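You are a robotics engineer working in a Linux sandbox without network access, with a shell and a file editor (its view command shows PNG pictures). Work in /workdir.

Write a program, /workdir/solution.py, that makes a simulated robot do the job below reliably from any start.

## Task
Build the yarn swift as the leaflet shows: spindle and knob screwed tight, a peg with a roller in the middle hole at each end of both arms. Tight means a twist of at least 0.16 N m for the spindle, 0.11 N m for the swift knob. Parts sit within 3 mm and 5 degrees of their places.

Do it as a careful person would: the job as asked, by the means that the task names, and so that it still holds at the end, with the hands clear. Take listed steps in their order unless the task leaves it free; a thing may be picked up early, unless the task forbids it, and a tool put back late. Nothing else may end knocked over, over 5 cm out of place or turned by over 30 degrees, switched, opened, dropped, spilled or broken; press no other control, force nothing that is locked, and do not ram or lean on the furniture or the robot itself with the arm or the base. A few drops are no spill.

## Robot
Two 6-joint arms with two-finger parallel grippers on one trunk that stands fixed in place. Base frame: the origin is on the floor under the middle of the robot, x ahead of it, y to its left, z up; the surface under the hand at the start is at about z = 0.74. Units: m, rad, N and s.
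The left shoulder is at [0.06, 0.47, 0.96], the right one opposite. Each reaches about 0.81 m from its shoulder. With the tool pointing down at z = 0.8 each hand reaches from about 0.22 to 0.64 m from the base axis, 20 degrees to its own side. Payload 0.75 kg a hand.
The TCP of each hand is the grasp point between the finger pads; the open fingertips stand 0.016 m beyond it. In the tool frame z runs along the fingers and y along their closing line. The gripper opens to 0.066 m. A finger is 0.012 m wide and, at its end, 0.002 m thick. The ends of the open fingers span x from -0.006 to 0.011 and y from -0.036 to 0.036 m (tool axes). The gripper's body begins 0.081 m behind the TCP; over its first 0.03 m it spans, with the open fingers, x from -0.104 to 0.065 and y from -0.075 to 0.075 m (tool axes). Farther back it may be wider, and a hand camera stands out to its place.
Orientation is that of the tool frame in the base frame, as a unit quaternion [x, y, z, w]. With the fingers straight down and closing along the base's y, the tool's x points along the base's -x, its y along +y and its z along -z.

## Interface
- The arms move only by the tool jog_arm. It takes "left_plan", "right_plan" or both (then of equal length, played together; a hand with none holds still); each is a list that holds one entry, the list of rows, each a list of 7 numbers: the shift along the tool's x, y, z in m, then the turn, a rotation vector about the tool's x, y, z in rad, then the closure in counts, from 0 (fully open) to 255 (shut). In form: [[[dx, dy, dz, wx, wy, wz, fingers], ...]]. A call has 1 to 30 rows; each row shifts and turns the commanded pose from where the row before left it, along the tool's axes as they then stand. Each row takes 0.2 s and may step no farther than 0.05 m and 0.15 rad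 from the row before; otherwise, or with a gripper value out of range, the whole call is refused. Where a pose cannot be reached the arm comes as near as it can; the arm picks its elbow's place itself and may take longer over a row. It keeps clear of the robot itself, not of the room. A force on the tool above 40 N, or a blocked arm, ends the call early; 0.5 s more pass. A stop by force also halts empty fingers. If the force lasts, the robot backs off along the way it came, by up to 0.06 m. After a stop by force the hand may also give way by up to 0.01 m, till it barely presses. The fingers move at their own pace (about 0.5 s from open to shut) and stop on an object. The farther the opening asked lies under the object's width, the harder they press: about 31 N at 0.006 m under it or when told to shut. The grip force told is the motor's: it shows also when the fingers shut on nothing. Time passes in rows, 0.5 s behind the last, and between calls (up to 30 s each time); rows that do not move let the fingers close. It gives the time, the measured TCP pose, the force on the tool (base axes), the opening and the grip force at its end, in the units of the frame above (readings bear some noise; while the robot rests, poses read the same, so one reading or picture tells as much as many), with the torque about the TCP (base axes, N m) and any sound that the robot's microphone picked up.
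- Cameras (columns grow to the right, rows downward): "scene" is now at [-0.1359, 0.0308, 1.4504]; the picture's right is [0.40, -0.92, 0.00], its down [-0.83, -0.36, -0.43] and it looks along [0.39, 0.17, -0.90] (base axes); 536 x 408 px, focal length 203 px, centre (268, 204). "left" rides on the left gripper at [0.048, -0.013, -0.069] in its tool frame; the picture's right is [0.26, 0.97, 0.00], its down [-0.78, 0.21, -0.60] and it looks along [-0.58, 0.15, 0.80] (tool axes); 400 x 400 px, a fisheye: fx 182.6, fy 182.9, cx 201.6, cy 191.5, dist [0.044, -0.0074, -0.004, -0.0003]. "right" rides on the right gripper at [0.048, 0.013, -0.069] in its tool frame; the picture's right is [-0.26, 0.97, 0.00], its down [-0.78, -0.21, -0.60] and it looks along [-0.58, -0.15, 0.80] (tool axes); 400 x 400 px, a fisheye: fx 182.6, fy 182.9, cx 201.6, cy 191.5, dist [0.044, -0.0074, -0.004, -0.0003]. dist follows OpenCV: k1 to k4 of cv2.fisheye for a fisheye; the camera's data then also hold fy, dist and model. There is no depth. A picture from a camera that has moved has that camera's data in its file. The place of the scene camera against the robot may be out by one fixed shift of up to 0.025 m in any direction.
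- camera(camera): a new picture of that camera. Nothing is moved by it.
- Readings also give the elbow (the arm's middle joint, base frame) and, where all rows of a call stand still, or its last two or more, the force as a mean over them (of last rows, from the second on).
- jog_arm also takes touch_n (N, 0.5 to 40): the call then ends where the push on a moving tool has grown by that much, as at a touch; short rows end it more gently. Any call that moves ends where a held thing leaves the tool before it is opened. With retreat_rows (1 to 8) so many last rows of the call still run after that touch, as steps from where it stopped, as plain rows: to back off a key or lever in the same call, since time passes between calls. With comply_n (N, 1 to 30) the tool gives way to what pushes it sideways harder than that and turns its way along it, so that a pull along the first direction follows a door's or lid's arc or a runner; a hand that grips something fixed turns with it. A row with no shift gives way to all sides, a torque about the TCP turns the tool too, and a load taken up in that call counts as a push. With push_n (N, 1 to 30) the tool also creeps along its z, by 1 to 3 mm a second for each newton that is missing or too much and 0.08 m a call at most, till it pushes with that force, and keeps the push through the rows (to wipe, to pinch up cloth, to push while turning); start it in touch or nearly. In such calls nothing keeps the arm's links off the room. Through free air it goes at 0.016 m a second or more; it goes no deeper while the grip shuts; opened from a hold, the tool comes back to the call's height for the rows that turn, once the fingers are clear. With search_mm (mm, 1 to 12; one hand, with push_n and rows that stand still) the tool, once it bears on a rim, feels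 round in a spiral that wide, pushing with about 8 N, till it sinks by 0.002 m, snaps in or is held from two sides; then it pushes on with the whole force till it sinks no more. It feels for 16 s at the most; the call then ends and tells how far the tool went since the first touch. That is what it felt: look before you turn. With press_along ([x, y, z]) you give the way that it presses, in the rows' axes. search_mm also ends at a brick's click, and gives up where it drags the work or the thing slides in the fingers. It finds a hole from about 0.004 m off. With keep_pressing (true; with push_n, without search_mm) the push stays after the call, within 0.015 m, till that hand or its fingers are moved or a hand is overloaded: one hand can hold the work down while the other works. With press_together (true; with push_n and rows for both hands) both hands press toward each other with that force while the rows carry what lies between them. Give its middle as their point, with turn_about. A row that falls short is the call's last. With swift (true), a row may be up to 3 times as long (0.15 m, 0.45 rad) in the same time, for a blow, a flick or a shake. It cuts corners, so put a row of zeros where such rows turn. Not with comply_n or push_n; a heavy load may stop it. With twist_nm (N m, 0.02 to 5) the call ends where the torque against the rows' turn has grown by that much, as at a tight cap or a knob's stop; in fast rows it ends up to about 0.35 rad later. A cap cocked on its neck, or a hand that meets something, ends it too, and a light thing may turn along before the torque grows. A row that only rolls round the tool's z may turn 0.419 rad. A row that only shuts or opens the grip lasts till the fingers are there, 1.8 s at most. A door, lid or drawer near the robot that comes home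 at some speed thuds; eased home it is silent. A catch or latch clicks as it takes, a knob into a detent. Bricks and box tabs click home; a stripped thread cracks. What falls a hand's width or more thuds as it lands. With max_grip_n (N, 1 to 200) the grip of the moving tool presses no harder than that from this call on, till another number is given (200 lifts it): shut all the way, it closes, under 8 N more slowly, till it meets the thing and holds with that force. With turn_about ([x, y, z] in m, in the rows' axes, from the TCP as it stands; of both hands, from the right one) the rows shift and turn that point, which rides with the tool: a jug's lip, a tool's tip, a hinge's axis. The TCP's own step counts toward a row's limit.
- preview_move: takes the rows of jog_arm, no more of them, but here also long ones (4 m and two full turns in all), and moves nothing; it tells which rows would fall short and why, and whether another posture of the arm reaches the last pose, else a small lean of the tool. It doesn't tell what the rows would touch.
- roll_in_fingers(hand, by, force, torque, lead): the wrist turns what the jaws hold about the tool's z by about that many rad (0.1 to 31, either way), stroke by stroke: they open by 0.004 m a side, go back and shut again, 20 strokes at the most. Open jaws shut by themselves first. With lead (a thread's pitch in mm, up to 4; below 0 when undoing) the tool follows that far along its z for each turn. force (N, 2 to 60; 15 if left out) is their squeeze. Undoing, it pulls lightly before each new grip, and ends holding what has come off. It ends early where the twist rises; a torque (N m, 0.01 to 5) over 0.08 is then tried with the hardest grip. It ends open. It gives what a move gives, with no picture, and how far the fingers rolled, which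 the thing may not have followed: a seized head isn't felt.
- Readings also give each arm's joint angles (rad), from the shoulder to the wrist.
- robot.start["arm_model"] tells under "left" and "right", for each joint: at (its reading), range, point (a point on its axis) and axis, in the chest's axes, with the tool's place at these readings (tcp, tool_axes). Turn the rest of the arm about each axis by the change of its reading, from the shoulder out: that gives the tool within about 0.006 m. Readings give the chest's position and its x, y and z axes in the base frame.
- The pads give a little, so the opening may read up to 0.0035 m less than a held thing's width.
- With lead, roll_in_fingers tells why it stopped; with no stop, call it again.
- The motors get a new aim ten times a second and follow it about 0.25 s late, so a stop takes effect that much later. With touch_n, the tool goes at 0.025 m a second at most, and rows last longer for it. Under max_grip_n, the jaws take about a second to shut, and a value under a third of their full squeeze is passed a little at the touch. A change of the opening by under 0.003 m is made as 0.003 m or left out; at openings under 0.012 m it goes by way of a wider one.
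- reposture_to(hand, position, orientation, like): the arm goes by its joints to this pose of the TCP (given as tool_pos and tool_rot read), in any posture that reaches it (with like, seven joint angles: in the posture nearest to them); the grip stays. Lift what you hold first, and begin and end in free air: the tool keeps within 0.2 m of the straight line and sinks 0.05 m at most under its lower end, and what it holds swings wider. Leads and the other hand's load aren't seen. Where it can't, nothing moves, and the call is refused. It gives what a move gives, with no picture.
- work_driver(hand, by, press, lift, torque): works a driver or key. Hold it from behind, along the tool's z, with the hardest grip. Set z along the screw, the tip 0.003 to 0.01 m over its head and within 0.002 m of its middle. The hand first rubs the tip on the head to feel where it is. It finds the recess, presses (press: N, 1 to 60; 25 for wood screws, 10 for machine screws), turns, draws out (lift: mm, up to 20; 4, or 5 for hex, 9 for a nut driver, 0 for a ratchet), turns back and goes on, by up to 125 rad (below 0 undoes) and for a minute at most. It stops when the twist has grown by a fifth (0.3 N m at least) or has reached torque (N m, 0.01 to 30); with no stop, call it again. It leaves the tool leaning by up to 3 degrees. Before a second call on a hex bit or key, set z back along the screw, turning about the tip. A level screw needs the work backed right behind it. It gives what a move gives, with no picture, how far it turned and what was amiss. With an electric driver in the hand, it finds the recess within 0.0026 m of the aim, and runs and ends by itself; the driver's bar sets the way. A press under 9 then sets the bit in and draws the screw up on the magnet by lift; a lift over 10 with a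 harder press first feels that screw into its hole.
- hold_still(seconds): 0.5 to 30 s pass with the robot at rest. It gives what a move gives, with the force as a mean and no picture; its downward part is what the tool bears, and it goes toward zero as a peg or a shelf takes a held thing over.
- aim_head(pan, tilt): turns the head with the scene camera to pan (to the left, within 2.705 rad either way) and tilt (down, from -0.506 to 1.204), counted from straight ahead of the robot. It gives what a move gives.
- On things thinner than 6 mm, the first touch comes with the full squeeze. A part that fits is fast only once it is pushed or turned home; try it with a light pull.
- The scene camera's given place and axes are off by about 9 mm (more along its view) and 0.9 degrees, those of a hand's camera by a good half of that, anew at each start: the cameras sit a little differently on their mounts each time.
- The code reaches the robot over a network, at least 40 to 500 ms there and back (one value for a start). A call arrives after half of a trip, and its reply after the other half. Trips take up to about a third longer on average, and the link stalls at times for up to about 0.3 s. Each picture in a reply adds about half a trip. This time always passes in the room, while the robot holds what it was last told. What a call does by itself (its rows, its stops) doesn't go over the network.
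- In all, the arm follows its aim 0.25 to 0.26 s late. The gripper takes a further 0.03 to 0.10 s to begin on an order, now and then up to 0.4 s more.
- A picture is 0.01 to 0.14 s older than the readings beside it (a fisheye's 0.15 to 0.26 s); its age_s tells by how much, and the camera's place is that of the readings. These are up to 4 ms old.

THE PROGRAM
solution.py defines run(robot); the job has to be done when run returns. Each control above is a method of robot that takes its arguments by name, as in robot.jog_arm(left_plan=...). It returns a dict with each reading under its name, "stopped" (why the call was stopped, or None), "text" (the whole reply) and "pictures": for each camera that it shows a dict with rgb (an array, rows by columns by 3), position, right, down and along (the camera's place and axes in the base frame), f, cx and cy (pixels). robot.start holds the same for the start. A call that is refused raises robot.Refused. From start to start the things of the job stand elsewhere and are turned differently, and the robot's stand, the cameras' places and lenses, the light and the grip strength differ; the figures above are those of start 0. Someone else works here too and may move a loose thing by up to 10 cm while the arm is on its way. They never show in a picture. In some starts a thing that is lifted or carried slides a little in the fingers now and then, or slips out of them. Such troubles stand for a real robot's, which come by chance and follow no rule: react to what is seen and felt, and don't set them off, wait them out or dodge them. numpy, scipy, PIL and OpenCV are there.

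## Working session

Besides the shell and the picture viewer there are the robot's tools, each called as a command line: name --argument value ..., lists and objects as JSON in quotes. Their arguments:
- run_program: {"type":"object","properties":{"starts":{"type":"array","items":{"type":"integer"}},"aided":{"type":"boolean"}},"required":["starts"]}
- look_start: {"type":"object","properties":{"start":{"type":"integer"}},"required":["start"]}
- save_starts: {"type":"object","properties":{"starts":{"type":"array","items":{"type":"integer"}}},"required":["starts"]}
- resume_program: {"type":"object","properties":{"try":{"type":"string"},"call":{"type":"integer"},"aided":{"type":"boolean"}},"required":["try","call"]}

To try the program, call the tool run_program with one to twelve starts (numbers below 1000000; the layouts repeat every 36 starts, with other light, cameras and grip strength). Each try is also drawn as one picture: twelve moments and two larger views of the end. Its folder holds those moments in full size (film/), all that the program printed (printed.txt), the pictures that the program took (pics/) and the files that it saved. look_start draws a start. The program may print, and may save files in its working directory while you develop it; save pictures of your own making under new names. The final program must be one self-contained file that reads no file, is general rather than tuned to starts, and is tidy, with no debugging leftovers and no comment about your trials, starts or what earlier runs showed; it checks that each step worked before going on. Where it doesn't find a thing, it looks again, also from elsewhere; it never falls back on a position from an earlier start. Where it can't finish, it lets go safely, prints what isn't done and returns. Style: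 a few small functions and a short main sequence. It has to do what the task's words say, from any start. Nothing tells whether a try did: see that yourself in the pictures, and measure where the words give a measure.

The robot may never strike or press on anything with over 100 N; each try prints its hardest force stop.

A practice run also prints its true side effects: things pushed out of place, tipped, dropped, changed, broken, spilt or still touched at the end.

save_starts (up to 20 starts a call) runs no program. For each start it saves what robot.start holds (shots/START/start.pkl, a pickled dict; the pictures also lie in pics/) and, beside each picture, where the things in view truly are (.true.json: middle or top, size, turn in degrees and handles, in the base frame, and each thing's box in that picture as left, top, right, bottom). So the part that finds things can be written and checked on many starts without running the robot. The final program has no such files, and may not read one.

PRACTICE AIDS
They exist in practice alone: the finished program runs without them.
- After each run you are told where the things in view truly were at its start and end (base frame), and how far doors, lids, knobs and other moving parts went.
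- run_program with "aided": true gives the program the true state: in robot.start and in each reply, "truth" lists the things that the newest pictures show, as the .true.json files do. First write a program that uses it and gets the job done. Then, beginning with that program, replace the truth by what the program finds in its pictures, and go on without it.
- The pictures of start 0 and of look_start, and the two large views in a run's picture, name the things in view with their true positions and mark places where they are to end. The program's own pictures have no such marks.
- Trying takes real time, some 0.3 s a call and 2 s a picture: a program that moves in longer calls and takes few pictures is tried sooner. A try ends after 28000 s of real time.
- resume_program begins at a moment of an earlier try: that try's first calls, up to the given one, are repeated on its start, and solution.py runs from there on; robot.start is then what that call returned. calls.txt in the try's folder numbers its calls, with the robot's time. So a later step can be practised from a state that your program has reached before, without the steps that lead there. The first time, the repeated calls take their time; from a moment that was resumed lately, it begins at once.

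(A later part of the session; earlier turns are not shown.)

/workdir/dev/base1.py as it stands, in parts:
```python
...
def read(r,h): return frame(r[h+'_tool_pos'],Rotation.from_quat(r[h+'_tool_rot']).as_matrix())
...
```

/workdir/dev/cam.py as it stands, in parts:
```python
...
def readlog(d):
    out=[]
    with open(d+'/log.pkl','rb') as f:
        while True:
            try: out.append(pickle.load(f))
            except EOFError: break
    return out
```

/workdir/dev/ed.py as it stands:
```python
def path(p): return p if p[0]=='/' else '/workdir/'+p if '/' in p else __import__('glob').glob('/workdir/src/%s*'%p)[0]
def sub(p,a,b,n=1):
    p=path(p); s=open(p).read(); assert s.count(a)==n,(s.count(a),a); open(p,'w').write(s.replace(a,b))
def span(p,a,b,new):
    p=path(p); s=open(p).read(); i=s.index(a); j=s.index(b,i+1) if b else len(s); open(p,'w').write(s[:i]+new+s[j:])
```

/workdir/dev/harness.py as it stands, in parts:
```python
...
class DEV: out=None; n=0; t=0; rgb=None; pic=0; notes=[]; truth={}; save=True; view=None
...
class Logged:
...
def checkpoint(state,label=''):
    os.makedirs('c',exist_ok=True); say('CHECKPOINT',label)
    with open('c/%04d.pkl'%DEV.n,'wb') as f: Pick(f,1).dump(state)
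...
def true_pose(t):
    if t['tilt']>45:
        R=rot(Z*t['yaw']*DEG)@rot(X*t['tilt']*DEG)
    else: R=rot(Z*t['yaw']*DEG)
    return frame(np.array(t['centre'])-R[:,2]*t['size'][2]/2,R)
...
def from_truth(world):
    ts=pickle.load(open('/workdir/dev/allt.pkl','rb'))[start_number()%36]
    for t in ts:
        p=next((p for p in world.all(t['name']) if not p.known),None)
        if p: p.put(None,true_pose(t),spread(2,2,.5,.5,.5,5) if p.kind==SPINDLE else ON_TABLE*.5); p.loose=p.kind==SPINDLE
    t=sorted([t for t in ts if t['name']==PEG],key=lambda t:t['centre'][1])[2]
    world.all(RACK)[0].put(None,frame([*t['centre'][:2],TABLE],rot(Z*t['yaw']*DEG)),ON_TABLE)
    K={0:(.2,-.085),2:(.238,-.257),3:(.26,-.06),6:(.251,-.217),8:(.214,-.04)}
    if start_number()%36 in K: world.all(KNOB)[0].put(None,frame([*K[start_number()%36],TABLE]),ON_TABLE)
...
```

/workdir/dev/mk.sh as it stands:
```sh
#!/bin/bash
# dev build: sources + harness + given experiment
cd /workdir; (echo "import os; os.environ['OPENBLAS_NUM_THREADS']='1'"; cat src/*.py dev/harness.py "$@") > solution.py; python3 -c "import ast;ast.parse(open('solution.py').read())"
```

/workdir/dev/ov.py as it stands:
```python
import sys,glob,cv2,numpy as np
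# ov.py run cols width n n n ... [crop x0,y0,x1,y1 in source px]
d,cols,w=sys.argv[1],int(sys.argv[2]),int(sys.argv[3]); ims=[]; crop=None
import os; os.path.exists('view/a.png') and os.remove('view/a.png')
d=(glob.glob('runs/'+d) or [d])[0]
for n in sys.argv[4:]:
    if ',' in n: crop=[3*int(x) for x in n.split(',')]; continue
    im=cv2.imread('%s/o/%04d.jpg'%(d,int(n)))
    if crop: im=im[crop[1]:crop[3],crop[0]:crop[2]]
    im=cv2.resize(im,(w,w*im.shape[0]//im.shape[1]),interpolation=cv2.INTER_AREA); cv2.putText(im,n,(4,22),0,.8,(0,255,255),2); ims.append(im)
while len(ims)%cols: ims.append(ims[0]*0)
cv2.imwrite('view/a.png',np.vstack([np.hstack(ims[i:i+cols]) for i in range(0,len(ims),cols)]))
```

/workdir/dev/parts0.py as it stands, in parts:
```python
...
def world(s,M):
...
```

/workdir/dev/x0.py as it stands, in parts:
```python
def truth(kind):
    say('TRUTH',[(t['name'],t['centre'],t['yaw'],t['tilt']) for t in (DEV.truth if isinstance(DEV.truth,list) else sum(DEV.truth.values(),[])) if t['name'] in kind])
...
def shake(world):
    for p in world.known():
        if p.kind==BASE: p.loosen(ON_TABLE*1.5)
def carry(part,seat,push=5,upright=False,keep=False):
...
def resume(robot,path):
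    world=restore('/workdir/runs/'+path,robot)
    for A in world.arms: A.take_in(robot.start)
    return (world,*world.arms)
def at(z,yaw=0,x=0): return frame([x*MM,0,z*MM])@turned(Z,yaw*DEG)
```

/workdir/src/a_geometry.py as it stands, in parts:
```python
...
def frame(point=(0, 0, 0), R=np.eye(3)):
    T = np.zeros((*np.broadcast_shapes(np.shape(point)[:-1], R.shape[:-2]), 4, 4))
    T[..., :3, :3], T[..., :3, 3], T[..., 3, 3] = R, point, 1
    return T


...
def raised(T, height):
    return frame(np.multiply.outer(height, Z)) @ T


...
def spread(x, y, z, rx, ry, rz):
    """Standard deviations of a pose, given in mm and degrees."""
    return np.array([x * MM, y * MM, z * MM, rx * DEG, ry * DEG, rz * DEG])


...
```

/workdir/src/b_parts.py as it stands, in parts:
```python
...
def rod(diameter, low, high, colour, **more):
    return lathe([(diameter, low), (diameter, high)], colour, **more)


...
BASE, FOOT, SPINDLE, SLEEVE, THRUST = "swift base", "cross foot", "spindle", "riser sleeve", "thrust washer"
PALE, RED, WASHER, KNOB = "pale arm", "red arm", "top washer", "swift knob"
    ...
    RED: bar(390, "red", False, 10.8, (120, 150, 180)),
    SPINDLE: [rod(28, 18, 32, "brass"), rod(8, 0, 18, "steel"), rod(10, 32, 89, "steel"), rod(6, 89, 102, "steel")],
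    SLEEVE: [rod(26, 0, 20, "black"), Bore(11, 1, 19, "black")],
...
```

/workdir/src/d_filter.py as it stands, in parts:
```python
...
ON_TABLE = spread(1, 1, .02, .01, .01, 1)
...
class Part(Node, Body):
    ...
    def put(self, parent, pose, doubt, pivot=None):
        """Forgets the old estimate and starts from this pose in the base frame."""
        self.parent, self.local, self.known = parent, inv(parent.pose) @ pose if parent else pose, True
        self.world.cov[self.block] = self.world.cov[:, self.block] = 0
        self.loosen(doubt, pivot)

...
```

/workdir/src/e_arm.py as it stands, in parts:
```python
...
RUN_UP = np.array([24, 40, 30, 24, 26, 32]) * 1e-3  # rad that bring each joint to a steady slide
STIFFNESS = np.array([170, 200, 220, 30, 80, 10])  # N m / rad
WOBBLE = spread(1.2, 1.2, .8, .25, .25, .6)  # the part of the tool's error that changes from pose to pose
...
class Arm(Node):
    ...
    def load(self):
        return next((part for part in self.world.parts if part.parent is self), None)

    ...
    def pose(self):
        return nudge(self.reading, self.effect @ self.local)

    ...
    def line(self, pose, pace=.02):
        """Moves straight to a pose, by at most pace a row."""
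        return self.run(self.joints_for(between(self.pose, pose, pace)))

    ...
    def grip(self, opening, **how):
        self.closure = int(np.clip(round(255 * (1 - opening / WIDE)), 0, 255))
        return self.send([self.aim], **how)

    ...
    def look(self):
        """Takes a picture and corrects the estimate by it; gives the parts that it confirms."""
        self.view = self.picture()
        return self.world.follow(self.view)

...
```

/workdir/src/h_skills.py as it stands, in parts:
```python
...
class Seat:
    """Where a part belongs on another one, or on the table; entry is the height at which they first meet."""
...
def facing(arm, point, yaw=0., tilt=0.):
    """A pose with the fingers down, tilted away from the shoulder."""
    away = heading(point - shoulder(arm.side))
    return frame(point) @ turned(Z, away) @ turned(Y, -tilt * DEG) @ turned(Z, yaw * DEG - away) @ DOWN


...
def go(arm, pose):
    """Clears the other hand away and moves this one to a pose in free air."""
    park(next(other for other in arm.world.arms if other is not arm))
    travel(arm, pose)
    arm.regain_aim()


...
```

View /workdir/start0/pics/000_scene.png

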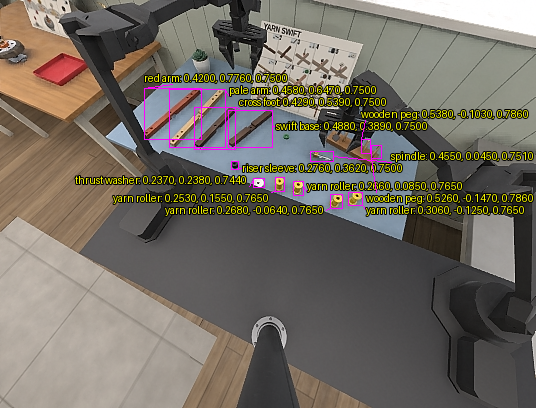

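View /workdir/view/map0.png

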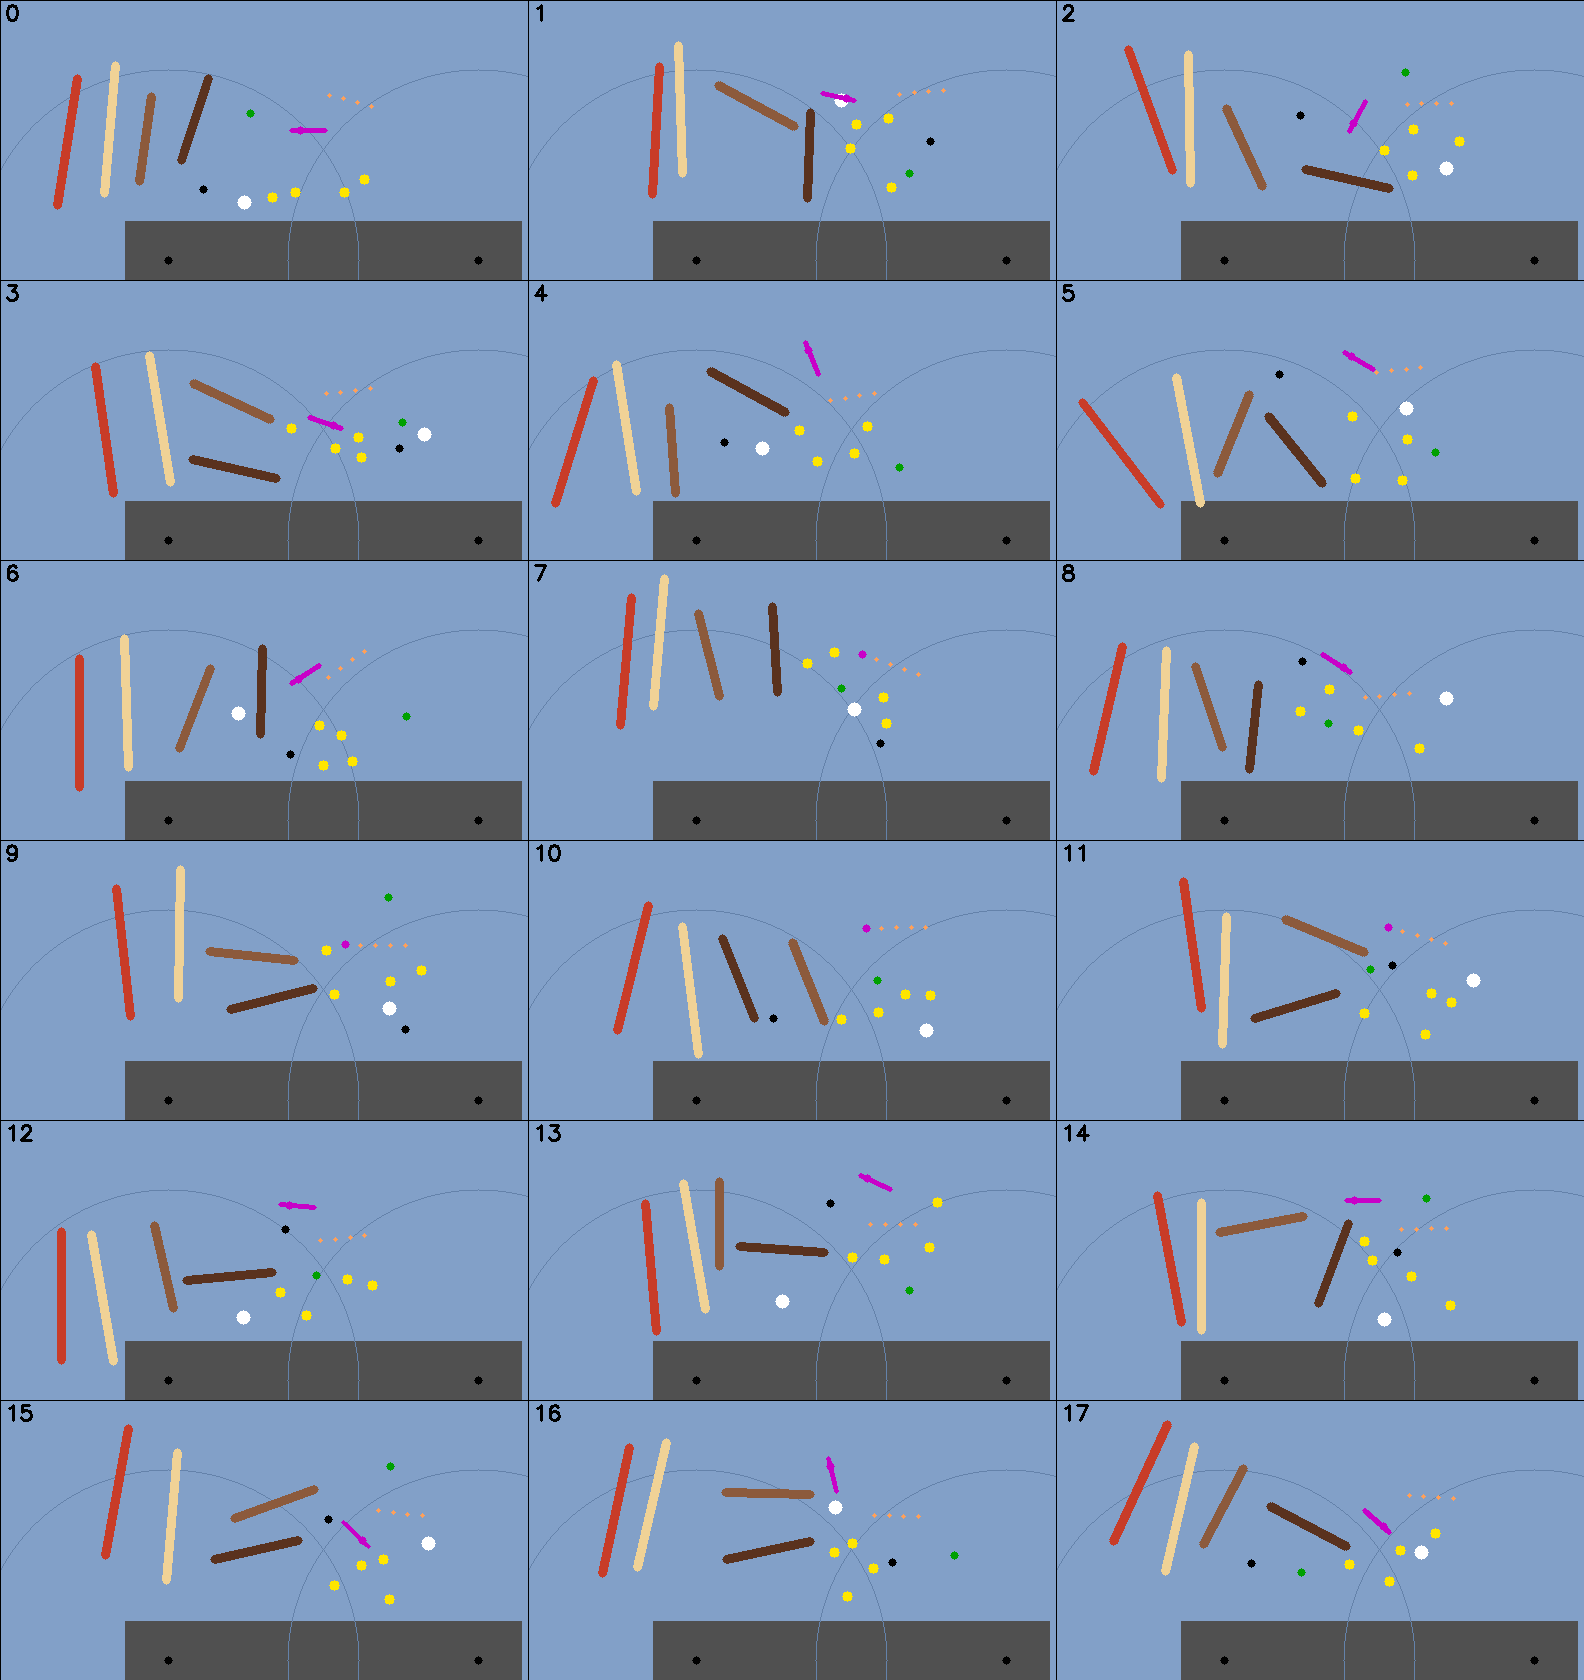

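```bash
cd /workdir && sed -i 's/STIFFNESS = np.array(\[170, 200, 220, 30, 80, 10\])/STIFFNESS = np.array([170, 200, 220, 30, 80, 30])/' src/e_arm.py && cat > /tmp/x.py <<'E'
def run(robot):
    robot=Logged(robot); world,L,R=resume(robot,'017_start7/c/0253.pkl'); P={p.kind:p for p in world.parts}; B=P[BASE]
    R.sag=np.array([0, -.007, -.011, 0, 0, 0])
    L.grip(.05); L.line(raised(L.pose,.1)); shake(world); L.look()
    P[SPINDLE].put(B,B.pose@at(2),spread(.2,.2,.3,.1,.1,1)); L.look()
    go(R,facing(R,np.array([.33,-.3,.92]))); R.look(); truth([KNOB])
    for t in DEV.truth:
        if t['name']==KNOB: P[KNOB].put(None,true_pose(t),ON_TABLE)
    R.look(); checkpoint(world)
    for k,z,yaw in((SLEEVE,34,0),(THRUST,54,0),(PALE,62,0),(RED,62,90),(WASHER,82,0)):
        carry(P[k],Seat(B,at(z,yaw),104-z) if k!=RED else Seat(P[PALE],at(0,90),42),3)
    carry(P[KNOB],Seat(B,at(101),4),3,upright=True,keep=True); truth([KNOB]); checkpoint(world)
E
dev/mk.sh dev/x0.py /tmp/x.py
```

```text
(no output)
```

resume_program --try "017_start7" --call 253 --aided true

```text
start 7: the program crashed; ended at 757 s after 134 calls; force stops 0; side effects: none; picture: runs/021_start7/film.png
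truly, at the start (base frame, m): swift base middle [0.579, 0.231, 0.75], turned -177.0 degrees; cross foot middle [0.561, 0.431, 0.75], turned -166.0 degrees; riser sleeve middle [0.294, -0.087, 0.75], turned 81.0 degrees; thrust washer middle [0.396, -0.009, 0.744], turned 87.0 degrees; pale arm middle [0.601, 0.584, 0.75], turned -5.0 degrees; red arm middle [0.543, 0.684, 0.75], turned -5.0 degrees; top washer middle [0.462, 0.03, 0.744], turned -128.0 degrees; wooden peg middle [0.549, -0.075, 0.786], turned -109.0 degrees; yarn roller middle [0.536, 0.133, 0.765], turned -127.0 degrees; wooden peg middle [0.533, -0.117, 0.786], turned -109.0 degrees; yarn roller middle [0.571, 0.05, 0.765], turned -63.0 degrees; wooden peg middle [0.518, -0.16, 0.786], turned -109.0 degrees; yarn roller middle [0.433, -0.096, 0.765], turned -88.0 degrees; wooden peg middle [0.503, -0.202, 0.786], turned -109.0 degrees; yarn roller middle [0.355, -0.106, 0.765], turned -64.0 degrees; spindle middle [0.564, -0.033, 0.796], turned -109.0 degrees
truly, at the end (base frame, m): swift base middle [0.388, 0.231, 0.75], turned -43.0 degrees; cross foot middle [0.388, 0.231, 0.75], turned 47.0 degrees; pale arm middle [0.387, 0.231, 0.814], turned -43.0 degrees; red arm middle [0.387, 0.231, 0.814], turned -133.0 degrees; top washer middle [0.462, 0.03, 0.744], turned -128.0 degrees; wooden peg middle [0.546, -0.072, 0.786], turned -108.0 degrees; yarn roller middle [0.536, 0.133, 0.765], turned -127.0 degrees; wooden peg middle [0.533, -0.114, 0.786], turned -108.0 degrees; yarn roller middle [0.571, 0.05, 0.765], turned -63.0 degrees; wooden peg middle [0.519, -0.157, 0.786], turned -108.0 degrees; yarn roller middle [0.433, -0.096, 0.765], turned -88.0 degrees; wooden peg middle [0.505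, -0.2, 0.786], turned -108.0 degrees; yarn roller middle [0.355, -0.106, 0.765], turned -64.0 degrees; spindle middle [0.388, 0.231, 0.794], turned -74.0 degrees; swift knob middle [0.329, -0.311, 0.75], turned -102.0 degrees; peg block middle [0.533, -0.114, 0.751], turned -108.0 degrees
Traceback (most recent call last):
  File "solution.py", line 1138, in run
    carry(P[k],Seat(B,at(z,yaw),104-z) if k!=RED else Seat(P[PALE],at(0,90),42),3)
    ~~~~~^^^^^^^^^^^^^^^^^^^^^^^^^^^^^^^^^^^^^^^^^^^^^^^^^^^^^^^^^^^^^^^^^^^^^^^^^
  File "solution.py", line 1115, in carry
    c,arm,grasp,stop=route(part,seat.pose,upright); assert c<NEVER
                                                           ^^^^^^^
AssertionError
```

```bash
cd /workdir && dev/lg 21 7 'SEEN\|approach' | head -150
```

```text
[260 524] TRUTH []
[261 524] CHECKPOINT 
[261 524] route riser sleeve 0.542 stop 0 left pitch 165.0
[269 544] at grasp [-3.3  0.7 -0.9]
[270 545] at grasp [-1.8 -0.5 -0.9]
[271 546] at grasp [-1.8 -0.5 -0.9]
[272 547] at grasp [-0.3  0.2 -0.9]
[273 550] GRIP riser sleeve 24.4
[275 552] TRUTH [('riser sleeve', [0.295, -0.085, 0.782], 80.0, 0)]
[277 557] LINE UP [  1.8  -0.6 109.9  -0.2  -0.5   0.8]
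[279 560] LINE UP [ 3.  -0.7 86.1 -0.3 -0.5  0.4]
[281 563] LINE UP [-0.8  0.6 73.4  0.3  0.2 -0. ]
[283 566] LINE UP [ 1.2 -1.1 75.5 -0.2 -0.3  0.1]
[285 569] LINE UP [ 0.3 -0.1 74.1 -0.   0.1  0.3]
[285 569] TRUTH [('swift base', [0.389, 0.231, 0.75], -43.0, 0), ('riser sleeve', [0.387, 0.23, 0.859], 150.0, 1)]
[285 569] CHECKPOINT lined up riser sleeve
[286 572] sink 0 65.347 [ 0.7 -0.2 65.4 -0.1  0.2  0.1] [ 0.4 -1.   2. ]
[287 574] sink 0 56.321 [ 1.6  0.7 56.3  0.2 -0.   0.1] [1.2 0.3 1. ]
[288 575] sink 0 47.222 [ 1.2  0.  47.2  0.2 -0.   0.2] [0.5 0.6 1.9]
[289 577] sink 0 39.184 [ 0.8  0.  39.2 -0.  -0.1  0.2] [ 1.2 -0.5  2.1]
[290 579] sink 0 30.262 [ 0.8 -0.3 30.3 -0.  -0.  -0.1] [1.  0.7 1.9]
[291 580] sink 0 21.753 [ 0.6 -0.7 21.8 -0.1 -0.  -0.2] [0.5 0.4 1.5]
[292 582] sink 0 12.771 [ 0.7 -0.6 12.8  0.  -0.  -0.2] [1.  0.2 2.3]
[293 584] sink 0 4.859 [ 0.8 -0.7  4.9 -0.   0.  -0.3] [0.7 1.1 2.9]
[294 585] sink 0 1.433 [ 1.  -0.5  1.4 -0.2 -0.2 -0.2] [-0.1  0.3  6.1]
[295 586] sink 0 1.402 [ 0.9 -0.5  1.4 -0.3 -0.2 -0.2] [0.9 1.4 5.6]
[296 592] sink 1 0.532 [ 1.2 -0.   0.5  0.1 -0.   0.3] [-1.6  0.3  3. ]
[297 593] pushed 0.291 [ 1.2 -0.1  0.3  0.  -0.1 -0.1] [ 0.7  0.8 11.2]
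[297 593] SUNK True
[301 598] PLACED riser sleeve [   1.2    0.1    1.     0.2    0.1 -165.1]
[301 598] TRUTH [('swift base', [0.389, 0.231, 0.75], -43.0, 0), ('riser sleeve', [0.389, 0.231, 0.786], 145.0, 0)]
[301 598] CHECKPOINT done riser sleeve
[301 598] route thrust washer 0.269 stop 0 left pitch -10.0
[308 612] at grasp [-0.8 -0.8  0.7]
[309 615] GRIP thrust washer 43.5
[311 617] TRUTH [('thrust washer', [0.395, -0.006, 0.776], 88.0, 1)]
[313 621] LINE UP [ 3.8  1.2 87.3 -0.7 -0.8  0.6]
[315 624] LINE UP [ 2.4 -1.5 65.5 -0.3 -0.4  0.2]
[317 628] LINE UP [ 0.2 -0.7 54.  -0.1  0.3  0.3]
[317 628] TRUTH [('swift base', [0.389, 0.231, 0.75], -43.0, 0), ('thrust washer', [0.389, 0.23, 0.852], 101.0, 1)]
[317 628] CHECKPOINT lined up thrust washer
[318 630] sink 0 46.011 [ 0.8  0.3 46.   0.1  0.2 -0. ] [ 0.1 -0.4  1.2]
[319 632] sink 0 37.445 [ 0.2  0.2 37.4  0.1  0.2 -0.1] [-0.4  0.1  1.2]
[320 633] sink 0 29.445 [ 0.3  0.  29.4  0.1  0.2 -0.1] [ 0.1 -0.3  1.7]
[321 635] sink 0 19.535 [-0.4  0.1 19.5  0.4  0.3 -0.1] [0.9 0.8 1.8]
[322 637] sink 0 11.111 [-0.   0.  11.1  0.2 -0.   0.2] [ 0.4 -0.4  2.3]
[323 638] sink 0 3.21 [0.  0.  3.2 0.2 0.  0.1] [ 1.1 -1.7  2.3]
[324 639] sink 0 2.209 [ 0.1 -0.3  2.2  0.2  0.   0.1] [-1.9  0.9  7.2]
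[325 645] sink 1 -0.314 [-1.4  0.4 -0.3  0.4  0.6 -0.2] [-0.5  0.4  1.2]
[326 647] pushed -0.739 [-0.4 -0.1 -0.7  0.4  0.3 -0.1] [ 0.3 -0.5  7. ]
[326 647] SUNK True
[330 651] PLACED thrust washer [ -0.5   0.3   2.4  -0.9   0.3 150. ]
[330 651] TRUTH [('swift base', [0.388, 0.231, 0.75], -43.0, 0), ('thrust washer', [0.388, 0.231, 0.8], 99.0, 0)]
[330 651] CHECKPOINT done thrust washer
[330 651] route pale arm 0.163 stop 0 left pitch -10.0
[337 667] at grasp [-3.1  1.4 -1.7]
[338 668] at grasp [-1.5 -0.8 -1.1]
[339 669] at grasp [-1.2 -1.1 -0.7]
[340 671] GRIP pale arm 27.8
[342 674] TRUTH [('pale arm', [0.598, 0.584, 0.78], -5.0, 0)]
[344 679] LINE UP [-2.9 -0.  68.  -5.2 -5.5  0. ]
[346 682] LINE UP [-2.   0.4 54.4 -0.1 -0.2 -0.1]
[348 685] LINE UP [-0.4  0.5 45.1  0.3  0.3  0.1]
[348 685] TRUTH [('swift base', [0.388, 0.231, 0.75], -43.0, 0), ('pale arm', [0.387, 0.232, 0.857], -43.0, 1)]
[348 685] CHECKPOINT lined up pale arm
[349 687] sink 0 36.006 [-0.1 -0.1 36.   0.2  0.5 -0.1] [-0.6 -1.4  0.4]
[350 689] sink 0 27.197 [ 0.2  0.6 27.2  0.1  0.1  0.1] [ 0.5 -0.9  0.2]
[351 691] sink 0 18.944 [ 0.1  0.7 18.9  0.3 -0.1  0.2] [-0.8 -1.   0.6]
[352 692] sink 0 10.273 [-0.   0.6 10.3  0.3  0.1  0.2] [ 0.6 -1.   0.6]
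[353 694] sink 0 1.389 [-0.3  0.2  1.4  0.2  0.1  0.2] [-0.8 -0.1  1.9]
[354 695] sink 0 0.872 [-0.4  0.1  0.9  0.2  0.   0.2] [-2.6 -0.4  4.7]
[355 697] pushed 0.418 [-0.3  0.2  0.4 -0.1  0.3  0.2] [-1.  -0.5  5.4]
[355 697] SUNK True
[359 701] PLACED pale arm [ 0.1 -0.2  2.   0.1 -0.3  0.3]
[359 701] TRUTH [('swift base', [0.388, 0.231, 0.75], -43.0, 0), ('pale arm', [0.388, 0.231, 0.814], -43.0, 0)]
[359 701] CHECKPOINT done pale arm
[359 701] route red arm 0.634 stop 0 left pitch 10.0
[367 723] at grasp [ 1.6 -1.2 -0.8]
[368 724] at grasp [ 1.5 -1.2 -0.9]
[369 727] GRIP red arm 27.8
[371 729] TRUTH [('red arm', [0.542, 0.685, 0.783], -5.0, 1)]
[373 735] LINE UP [-2.5 -1.  73.  -0.8  0.8 -0. ]
[375 738] LINE UP [-2.8  0.5 53.9  0.1 -0.4  0. ]
[377 741] LINE UP [ 0.2 -0.6 45.8  0.5  0.3  0.1]
[377 741] TRUTH [('swift base', [0.388, 0.231, 0.75], -43.0, 0), ('red arm', [0.387, 0.23, 0.86], -133.0, 0)]
[377 741] CHECKPOINT lined up red arm
[378 744] sink 0 35.958 [ 0.3  0.6 35.9 -0.   0.3  0.3] [ 1.1 -0.8 -0.3]
[379 746] sink 0 25.832 [ 0.3  0.4 25.8 -0.1  0.2  0.2] [ 0.8 -0.8  0.7]
[380 747] sink 0 15.905 [ 0.5  0.4 15.9 -0.1  0.1  0.2] [ 0.8  0.7 -0.5]
[381 749] sink 0 6.467 [ 0.5  0.2  6.4 -0.2 -0.  -0.1] [ 1.3 -0.9  0.1]
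[382 750] sink 0 0.133 [ 0.7  0.1  0.2  0.2 -0.1  0.2] [-0.3  1.1  3.7]
[383 752] pushed -0.166 [ 0.7 -0.  -0.2 -0.2  0.1 -0.2] [ 1.2 -0.8  4.8]
[383 752] SUNK True
[387 756] PLACED red arm [   1.    -0.5    0.8   -0.3   -0.9 -180. ]
[387 756] TRUTH [('swift base', [0.388, 0.231, 0.75], -43.0, 0), ('red arm', [0.387, 0.231, 0.814], -133.0, 0)]
[387 756] CHECKPOINT done red arm
[387 756] route top washer 1000.255 stop 0 left pitch -20.0
    carry(P[k],Seat(B,at(z,yaw),104-z) if k!=RED else Seat(P[PALE],at(0,90),42),3)
    ~~~~~^^^^^^^^^^^^^^^^^^^^^^^^^^^^^^^^^^^^^^^^^^^^^^^^^^^^^^^^^^^^^^^^^^^^^^^^^
  File "solution.py", line 1115, in carry
    c,arm,grasp,stop=route(part,seat.pose,upright); assert c<NEVER
                                                           ^^^^^^^
AssertionError
```

View /workdir/runs/021_start7/film.png

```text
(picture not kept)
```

```bash
cd /workdir && grep SEEN runs/021_start7/log.txt | cut -c1-200 | tail -32; python3 dev/ov.py '021*' 3 600 285 317 330 348 377 387
```

```text
[260 524] SEEN thrust:10/0.98 block:58/1.00 peg:23/1.00 roller:110/0.99
[261 524] SEEN thrust:12/0.99 block:56/1.00 peg:23/1.00 roller:110/0.96
[265 536] SEEN sleeve:104/0.88 thrust:37/0.97 block:49/1.00 roller:105/0.84 roller:106/0.91
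[268 542] SEEN sleeve:126/0.85 thrust:25/0.96 block:23/1.00 roller:53/0.78 roller:48/0.80
[275 552] SEEN sleeve:99/0.87 thrust:35/0.98 block:26/1.00 roller:50/0.81 roller:51/0.66
[277 557] SEEN base:227/0.78 foot:243/0.79 pale:83/1.00 red:47/0.95 spindle:49/0.95 sleeve:99/0.89 thrust:41/0.97 washer:42/1.00 roller:12/1.00 roller:23/0.93
[279 560] SEEN base:246/0.77 foot:265/0.80 pale:62/1.00 red:23/1.00 spindle:56/0.92 sleeve:99/0.89 thrust:37/1.00 washer:38/1.00 roller:13/0.78
[281 563] SEEN base:238/0.77 foot:304/0.81 pale:50/1.00 red:13/1.00 spindle:59/0.96 sleeve:97/0.92 thrust:34/0.99 washer:12/1.00
[283 566] SEEN base:237/0.81 foot:283/0.81 pale:51/1.00 red:14/1.00 spindle:59/0.94 sleeve:98/0.90 thrust:36/0.97 washer:25/1.00
[285 569] SEEN base:238/0.80 foot:295/0.79 pale:50/1.00 red:12/1.00 spindle:58/0.90 sleeve:97/0.91 thrust:35/0.96 washer:18/1.00
[301 598] SEEN base:231/0.74 foot:280/0.83 pale:17/1.00 spindle:40/0.85 sleeve:78/0.77 thrust:10/0.90
[304 604] SEEN thrust:120/0.96 washer:74/1.00 peg:43/0.99 roller:65/0.86 block:184/0.99 peg:41/0.99 peg:40/1.00 roller:137/0.85 peg:40/0.68 roller:42/0.75
[307 610] SEEN thrust:135/0.94 washer:38/0.95 peg:54/0.98 roller:23/0.67 block:191/0.98 peg:53/1.00 peg:47/0.96 roller:141/0.71 peg:47/0.72
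[311 617] SEEN thrust:114/0.80 washer:57/1.00 peg:51/0.97 roller:50/0.82 block:140/0.99 peg:52/0.99 peg:51/0.48 roller:78/0.71 peg:44/0.73
[313 621] SEEN base:209/0.88 foot:302/0.84 pale:63/1.00 red:9/1.00 spindle:9/0.75 sleeve:39/0.81 thrust:119/0.63 roller:75/0.93 roller:17/0.85
[315 624] SEEN base:185/0.78 foot:323/0.85 pale:34/1.00 spindle:13/0.79 sleeve:46/0.80 thrust:120/0.67 roller:95/0.95
[317 628] SEEN base:117/0.78 foot:321/0.86 pale:20/1.00 spindle:18/0.81 sleeve:44/0.65 thrust:122/0.71 roller:100/0.94
[330 651] SEEN base:226/0.83 foot:348/0.84 pale:10/1.00 thrust:118/0.83 roller:94/0.95 roller:63/0.87
[333 658] SEEN pale:328/0.93 red:209/0.89
[336 664] SEEN pale:637/0.95 red:165/0.99
[342 674] SEEN pale:520/0.80 red:167/1.00
[344 679] SEEN foot:240/0.95 pale:567/0.79 thrust:23/1.00 roller:10/0.98
[346 682] SEEN foot:425/0.96 pale:559/0.84 thrust:24/1.00 roller:18/0.94
[348 685] SEEN foot:439/0.98 pale:542/0.86 thrust:26/1.00 roller:22/0.94
[359 701] SEEN foot:509/0.96 pale:333/0.77 thrust:45/0.99 roller:63/0.87 block:25/1.00 roller:34/0.82
[363 714] SEEN red:713/0.86
[366 720] SEEN red:735/0.82
[371 729] SEEN red:614/0.68
[373 735] SEEN foot:27/0.78 pale:343/0.93 red:582/0.73 roller:80/0.95
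[375 738] SEEN foot:29/0.67 pale:341/0.93 red:276/0.71 roller:75/0.94
[377 741] SEEN pale:331/0.95 red:600/0.72 roller:73/0.94
[387 756] SEEN pale:365/0.95 red:312/0.93 roller:66/0.94
```

View /workdir/view/a.png

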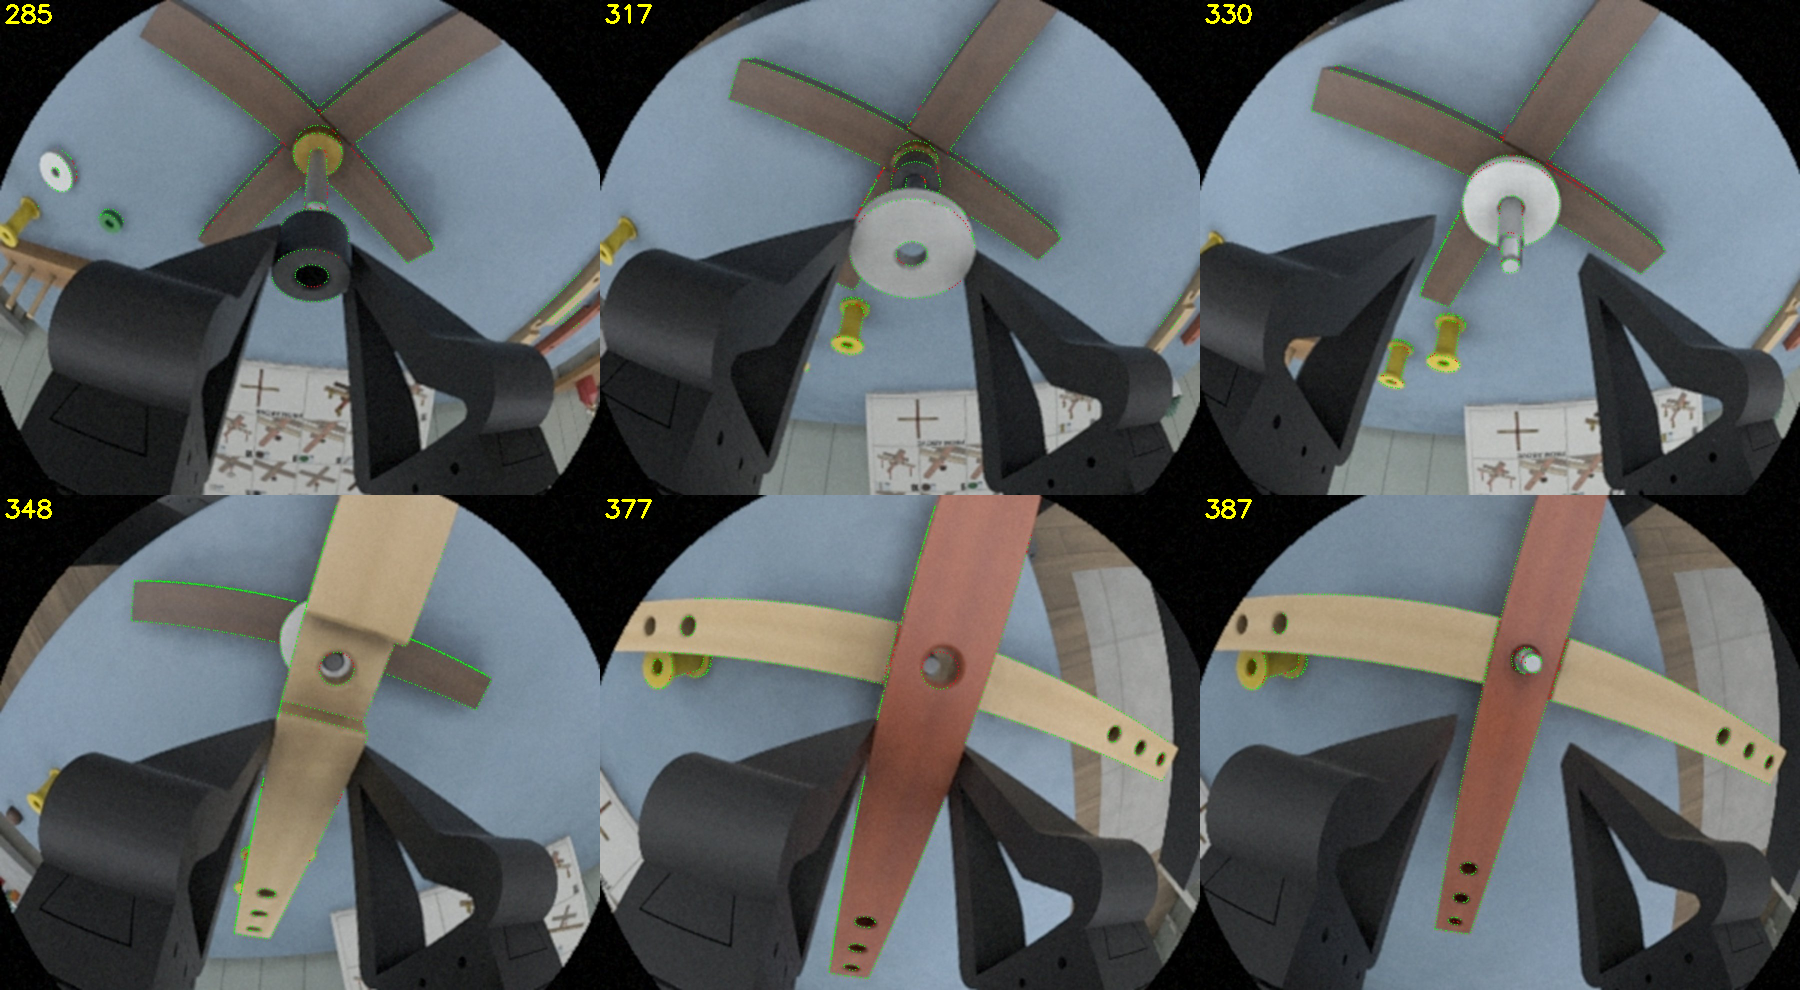

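```bash
cd /workdir && python3 - <<'E'
exec(open('dev/ed.py').read())
sub('b','rod(28, 18, 32, "brass"), rod(8, 0, 18, "steel"), rod(10, 32, 89, "steel"), rod(6, 89, 102, "steel")','rod(28, 18, 34, "brass"), rod(8, 0, 18, "steel"), rod(10, 34, 90, "steel"), rod(6, 90, 104, "steel")')
import pickle
a=pickle.load(open('dev/allt.pkl','rb'))
print({t['name']:t['size'] for t in a[7]})
E
cat > /tmp/x.py <<'E'
def run(robot):
    robot=Logged(robot); world,L,R=resume(robot,'021_start7/c/0387.pkl'); P={p.kind:p for p in world.parts}; B=P[BASE]
    for k,z in((SLEEVE,36),(THRUST,56),(PALE,64)): P[k].put(B,B.pose@at(z),spread(.3,.3,.2,.1,.1,1))
    P[RED].put(P[PALE],P[PALE].pose@at(0,90),spread(.2,.2,.2,.1,.1,.3))
    L.look()
    P[KNOB].put(None,frame([.329,-.311,.74]),ON_TABLE)
    carry(P[WASHER],Seat(B,at(84),22),3)
    carry(P[KNOB],Seat(B,at(92),14),3,upright=True,keep=True); truth([KNOB]); L.look(); truth([KNOB]); checkpoint(world)
E
dev/mk.sh dev/x0.py /tmp/x.py
```

```text
{'swift base': [0.26, 0.028, 0.02], 'cross foot': [0.26, 0.028, 0.02], 'riser sleeve': [0.026, 0.026, 0.02], 'thrust washer': [0.044, 0.044, 0.008], 'pale arm': [0.39, 0.028, 0.02], 'red arm': [0.39, 0.028, 0.02], 'top washer': [0.026, 0.026, 0.008], 'wooden peg': [0.01, 0.01, 0.085], 'yarn roller': [0.032, 0.032, 0.05], 'spindle': [0.028, 0.028, 0.102]}
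```

resume_program --try "021_start7" --call 387 --aided true

```text
start 7: the program ran to its end; ended at 894 s after 74 calls; force stops 0; side effects: swift knob is still touched; picture: runs/022_start7/film.png
truly, at the start (base frame, m): swift base middle [0.579, 0.231, 0.75], turned -177.0 degrees; cross foot middle [0.561, 0.431, 0.75], turned -166.0 degrees; riser sleeve middle [0.294, -0.087, 0.75], turned 81.0 degrees; thrust washer middle [0.396, -0.009, 0.744], turned 87.0 degrees; pale arm middle [0.601, 0.584, 0.75], turned -5.0 degrees; red arm middle [0.543, 0.684, 0.75], turned -5.0 degrees; top washer middle [0.462, 0.03, 0.744], turned -128.0 degrees; wooden peg middle [0.549, -0.075, 0.786], turned -109.0 degrees; yarn roller middle [0.536, 0.133, 0.765], turned -127.0 degrees; wooden peg middle [0.533, -0.117, 0.786], turned -109.0 degrees; yarn roller middle [0.571, 0.05, 0.765], turned -63.0 degrees; wooden peg middle [0.518, -0.16, 0.786], turned -109.0 degrees; yarn roller middle [0.433, -0.096, 0.765], turned -88.0 degrees; wooden peg middle [0.503, -0.202, 0.786], turned -109.0 degrees; yarn roller middle [0.355, -0.106, 0.765], turned -64.0 degrees; spindle middle [0.564, -0.033, 0.796], turned -109.0 degrees
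truly, at the end (base frame, m): swift base middle [0.385, 0.232, 0.75], turned -43.0 degrees; cross foot middle [0.385, 0.233, 0.75], turned 47.0 degrees; thrust washer middle [0.385, 0.232, 0.8], turned 105.0 degrees; pale arm middle [0.385, 0.232, 0.814], turned -48.0 degrees; red arm middle [0.385, 0.232, 0.814], turned -138.0 degrees; top washer middle [0.385, 0.232, 0.828], turned 129.0 degrees; wooden peg middle [0.546, -0.072, 0.786], turned -108.0 degrees; yarn roller middle [0.537, 0.134, 0.765], turned -127.0 degrees; wooden peg middle [0.533, -0.114, 0.786], turned -108.0 degrees; yarn roller middle [0.571, 0.05, 0.765], turned -63.0 degrees; wooden peg middle [0.519, -0.157, 0.786], turned -108.0 degrees; yarn roller middle [0.433, -0.096, 0.765], turned -88.0 degrees; wooden peg middle [0.505, -0.2, 0.786], turned -108.0 degrees; yarn roller middle [0.355, -0.106, 0.765], turned -64.0 degrees; swift knob middle [0.385, 0.232, 0.851], turned -5.0 degrees; peg block middle [0.533, -0.114, 0.751], turned -108.0 degrees
```

```bash
cd /workdir && dev/lg 22 7 'approach' | head -150
```

```text
[388 757] SEEN foot:36/0.99 pale:351/0.95 red:306/0.90 roller:67/0.93
[388 757] route top washer 1.042 stop 0 left pitch 0.0
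[391 763] SEEN base:58/0.97 foot:86/0.96 pale:216/0.84 red:38/0.75 washer:83/0.99 roller:52/0.69 block:106/1.00
[394 769] SEEN base:58/0.99 foot:35/1.00 pale:187/0.49 red:59/0.50 washer:119/0.84 roller:93/0.70 block:41/1.00
[395 771] at grasp [ 0.   1.5 -0.4]
[396 773] GRIP top washer 25.5
[398 776] SEEN base:21/0.99 foot:78/0.94 pale:162/0.88 red:35/0.32 washer:101/0.55 roller:63/0.78 block:89/1.00
[398 776] TRUTH [('top washer', [0.462, 0.031, 0.78], -128.0, 0)]
[400 781] SEEN base:185/0.98 foot:148/0.89 pale:262/0.46 red:354/0.68 washer:98/0.59 roller:45/0.85
[400 781] LINE UP [ 7.5 -0.8 60.6  0.9  2.   0. ]
[402 784] SEEN base:141/0.93 foot:74/0.67 pale:150/0.48 red:354/0.56 washer:97/0.52 roller:53/0.88
[402 784] LINE UP [ 5.1 -3.2 39.3  0.2  0.   0.1]
[404 788] SEEN base:134/0.96 foot:150/0.43 pale:143/0.58 red:326/0.41 washer:96/0.48 roller:53/0.97
[404 788] LINE UP [ 3.8 -2.9 28.8 -0.6 -0.5  0.1]
[406 791] SEEN base:132/0.95 foot:182/0.41 pale:146/0.88 red:307/0.33 washer:95/0.50 roller:51/0.96
[406 791] LINE UP [-0.5  0.3 26.  -0.2 -0.1 -0. ]
[406 791] TRUTH [('swift base', [0.387, 0.232, 0.75], -43.0, 0), ('top washer', [0.386, 0.232, 0.854], 142.0, 2)]
[406 791] CHECKPOINT lined up top washer
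[407 794] sink 0 17.164 [ 1.6  0.9 17.2  0.1  0.1  0.1] [-0.3 -0.8  1.4]
[408 795] sink 0 9.045 [ 1.4  0.1  9.  -0.1  0.   0.2] [0.1 0.3 1.4]
[409 798] sink 0 0.141 [ 1.8 -0.4  0.2 -0.2 -0.2  0.2] [ 1.2 -0.3  1.2]
[410 799] pushed -0.207 [ 1.8 -0.2 -0.2  0.  -0.2  0.1] [ 0.1 -1.8  3.3]
[410 799] SUNK True
[414 804] SEEN base:133/0.96 foot:114/0.51 pale:182/0.45 red:365/0.57 washer:78/0.79 roller:72/0.97
[414 804] PLACED top washer [   0.5    0.4   -0.5    0.3   -0.  -164.8]
[414 804] TRUTH [('swift base', [0.387, 0.232, 0.75], -43.0, 0), ('top washer', [0.387, 0.232, 0.828], 130.0, 0)]
[414 804] CHECKPOINT done top washer
[414 804] route swift knob 1.586 stop 1 right pitch -10.0
[418 812] SEEN knob:92/0.81
[421 818] SEEN knob:122/0.72
[422 821] at grasp [-1.5  2.1  0.7]
[423 822] at grasp [-0.7  1.7  0.4]
[424 824] GRIP swift knob 32.8
[426 826] SEEN knob:107/0.88
[426 826] TRUTH []
[428 831] SEEN base:120/0.84 foot:38/0.97 pale:100/0.79 red:40/0.53 spindle:14/0.58 thrust:10/0.96 washer:19/0.97 knob:106/0.89 roller:26/0.91 roller:83/0.68 roller:42/0.63
[428 831] LINE UP [-2.1 -7.2 26.2 -1.8  0.9 -0.1]
[430 834] SEEN base:122/0.94 foot:37/0.96 pale:117/0.62 red:17/0.76 spindle:17/0.96 thrust:14/0.87 washer:10/1.00 knob:108/0.86 roller:11/0.69 roller:47/0.66
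[430 834] LINE UP [-4.7 -3.4  7.8 -0.8  0.7  0.1]
[430 834] TRUTH [('swift base', [0.387, 0.232, 0.75], -43.0, 0)]
[430 834] CHECKPOINT lined up swift knob
[431 836] sink 0 0.748 [ 1.8  1.1  0.7  0.1 -0.4  0.2] [-2.7 -5.4  2.4]
[432 838] pushed 0.898 [ 2.   1.3  0.9  0.3 -0.3 -0.2] [-0.8 -0.7  4.3]
[432 838] SUNK True
[436 842] SEEN base:125/0.98 foot:57/0.95 pale:168/0.76 red:67/0.46 spindle:21/0.90 sleeve:10/1.00 thrust:12/0.86 washer:18/0.81 knob:118/0.75 roller:61/0.90 block:22/0.95 roller:73/0.72
[436 842] PLACED swift knob [ 2.1  0.9 -0.8  0.2 -0.2 74.5]
[436 842] TRUTH [('swift base', [0.387, 0.232, 0.75], -43.0, 0)]
[436 842] route swift knob 0.045 stop 0 left pitch 0.0
[440 854] SEEN base:78/1.00 knob:85/0.81 peg:36/1.00 roller:9/0.88 block:152/0.99 peg:34/0.99 peg:33/1.00 roller:107/0.90 peg:33/0.94 roller:22/0.97
[443 860] SEEN base:38/1.00 knob:117/0.78 peg:46/0.97 block:158/1.00 peg:44/0.99 peg:43/0.99 roller:108/0.80 peg:43/0.98 roller:18/0.89
[444 862] at grasp [1.2 0.5 2. ]
[445 864] at grasp [-0.  -0.6  1.6]
[446 865] at grasp [-0.3 -0.8 -0.2]
[447 868] GRIP swift knob 31.0
[449 870] SEEN base:50/1.00 knob:108/0.80 peg:41/0.98 block:113/1.00 peg:44/1.00 peg:42/0.98 roller:111/0.77 peg:40/0.94
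[449 870] TRUTH []
[451 874] SEEN base:191/0.96 foot:99/0.83 pale:143/0.67 red:370/0.57 washer:36/0.83 knob:111/0.79 roller:63/0.89
[451 874] LINE UP [ 3.3  0.5 54.6  0.1  1.3 -0.1]
[453 877] SEEN base:136/0.94 foot:142/0.42 pale:143/0.51 red:328/0.54 washer:41/0.66 knob:109/0.68 roller:59/0.95
[453 877] LINE UP [ 3.3 -1.  31.2 -0.6 -0.7 -0.1]
[455 880] SEEN base:100/0.88 foot:177/0.39 pale:144/0.45 red:300/0.55 washer:16/0.26 knob:106/0.61 roller:55/0.92
[455 880] LINE UP [-0.1  0.1 18.  -0.1 -0.3 -0.2]
[455 880] TRUTH [('swift base', [0.387, 0.232, 0.75], -43.0, 0)]
[455 880] CHECKPOINT lined up swift knob
[456 883] sink 0 9.34 [-0.6  0.9  9.3  0.2  0.1  0. ] [-0.2  0.5  3.7]
[457 884] sink 0 3.588 [ 1.3 -0.1  3.6 -0.  -0.  -0. ] [0.  0.9 6.7]
[458 886] sink 0 2.876 [ 1.7 -0.3  2.9 -0.1 -0.1 -0. ] [0.2 0.9 7. ]
[459 892] sink 1 -2.375 [-1.9  2.1 -2.4  0.7  0.8 -0. ] [-0.3  0.7  0.5]
[460 893] pushed -2.75 [-1.   1.5 -2.8  0.4  0.4  0.4] [-1.9  0.9  3.4]
[460 893] SUNK True
[460 893] TRUTH []
[461 893] SEEN base:38/0.76 foot:189/0.33 pale:137/0.58 red:242/0.51 knob:103/0.15 roller:51/0.95
[461 893] TRUTH []
[461 893] CHECKPOINT 
```

```bash
cd /workdir && python3 dev/ov.py '022*' 3 600 391 394 398 421 455 461; cat > dev/tr.py <<'E'
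import sys,glob
sys.path.insert(0,'/workdir/dev')
from cam import readlog
# tr.py run first_call names...
d=glob.glob('/workdir/runs/'+sys.argv[1])[0]; n0=int(sys.argv[2]); last={}
for i,(name,kw,r) in enumerate(readlog(d+'/log.pkl')):
    for t in r.get('truth') or []:
        if any(k in t['name'] for k in sys.argv[3:]):
            v=(t['centre'],t['yaw'],t['tilt'])
            if v not in last.setdefault(t['name'],[])[-(8 if t['name'] in('wooden peg','yarn roller') else 1):]: last[t['name']].append(v); print(n0+i,round(r['t']),t['name'],*v)
E
grep -n "def readlog" -A14 dev/cam.py; python3 dev/tr.py '022*' 387 pale base
```

```text
27:def readlog(d):
28-    out=[]
29-    with open(d+'/log.pkl','rb') as f:
30-        while True:
31-            try: out.append(pickle.load(f))
32-            except EOFError: break
33-    return outTraceback (most recent call last):
  File "/workdir/dev/tr.py", line 6, in <module>
    for i,(name,kw,r) in enumerate(readlog(d+'/log.pkl')):
                                   ~~~~~~~^^^^^^^^^^^^^^
  File "/workdir/dev/cam.py", line 29, in readlog
    with open(d+'/log.pkl','rb') as f:
         ~~~~^^^^^^^^^^^^^^^^^^^
NotADirectoryError: [Errno 20] Not a directory: '/workdir/runs/022_start7/log.pkl/log.pkl'
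```

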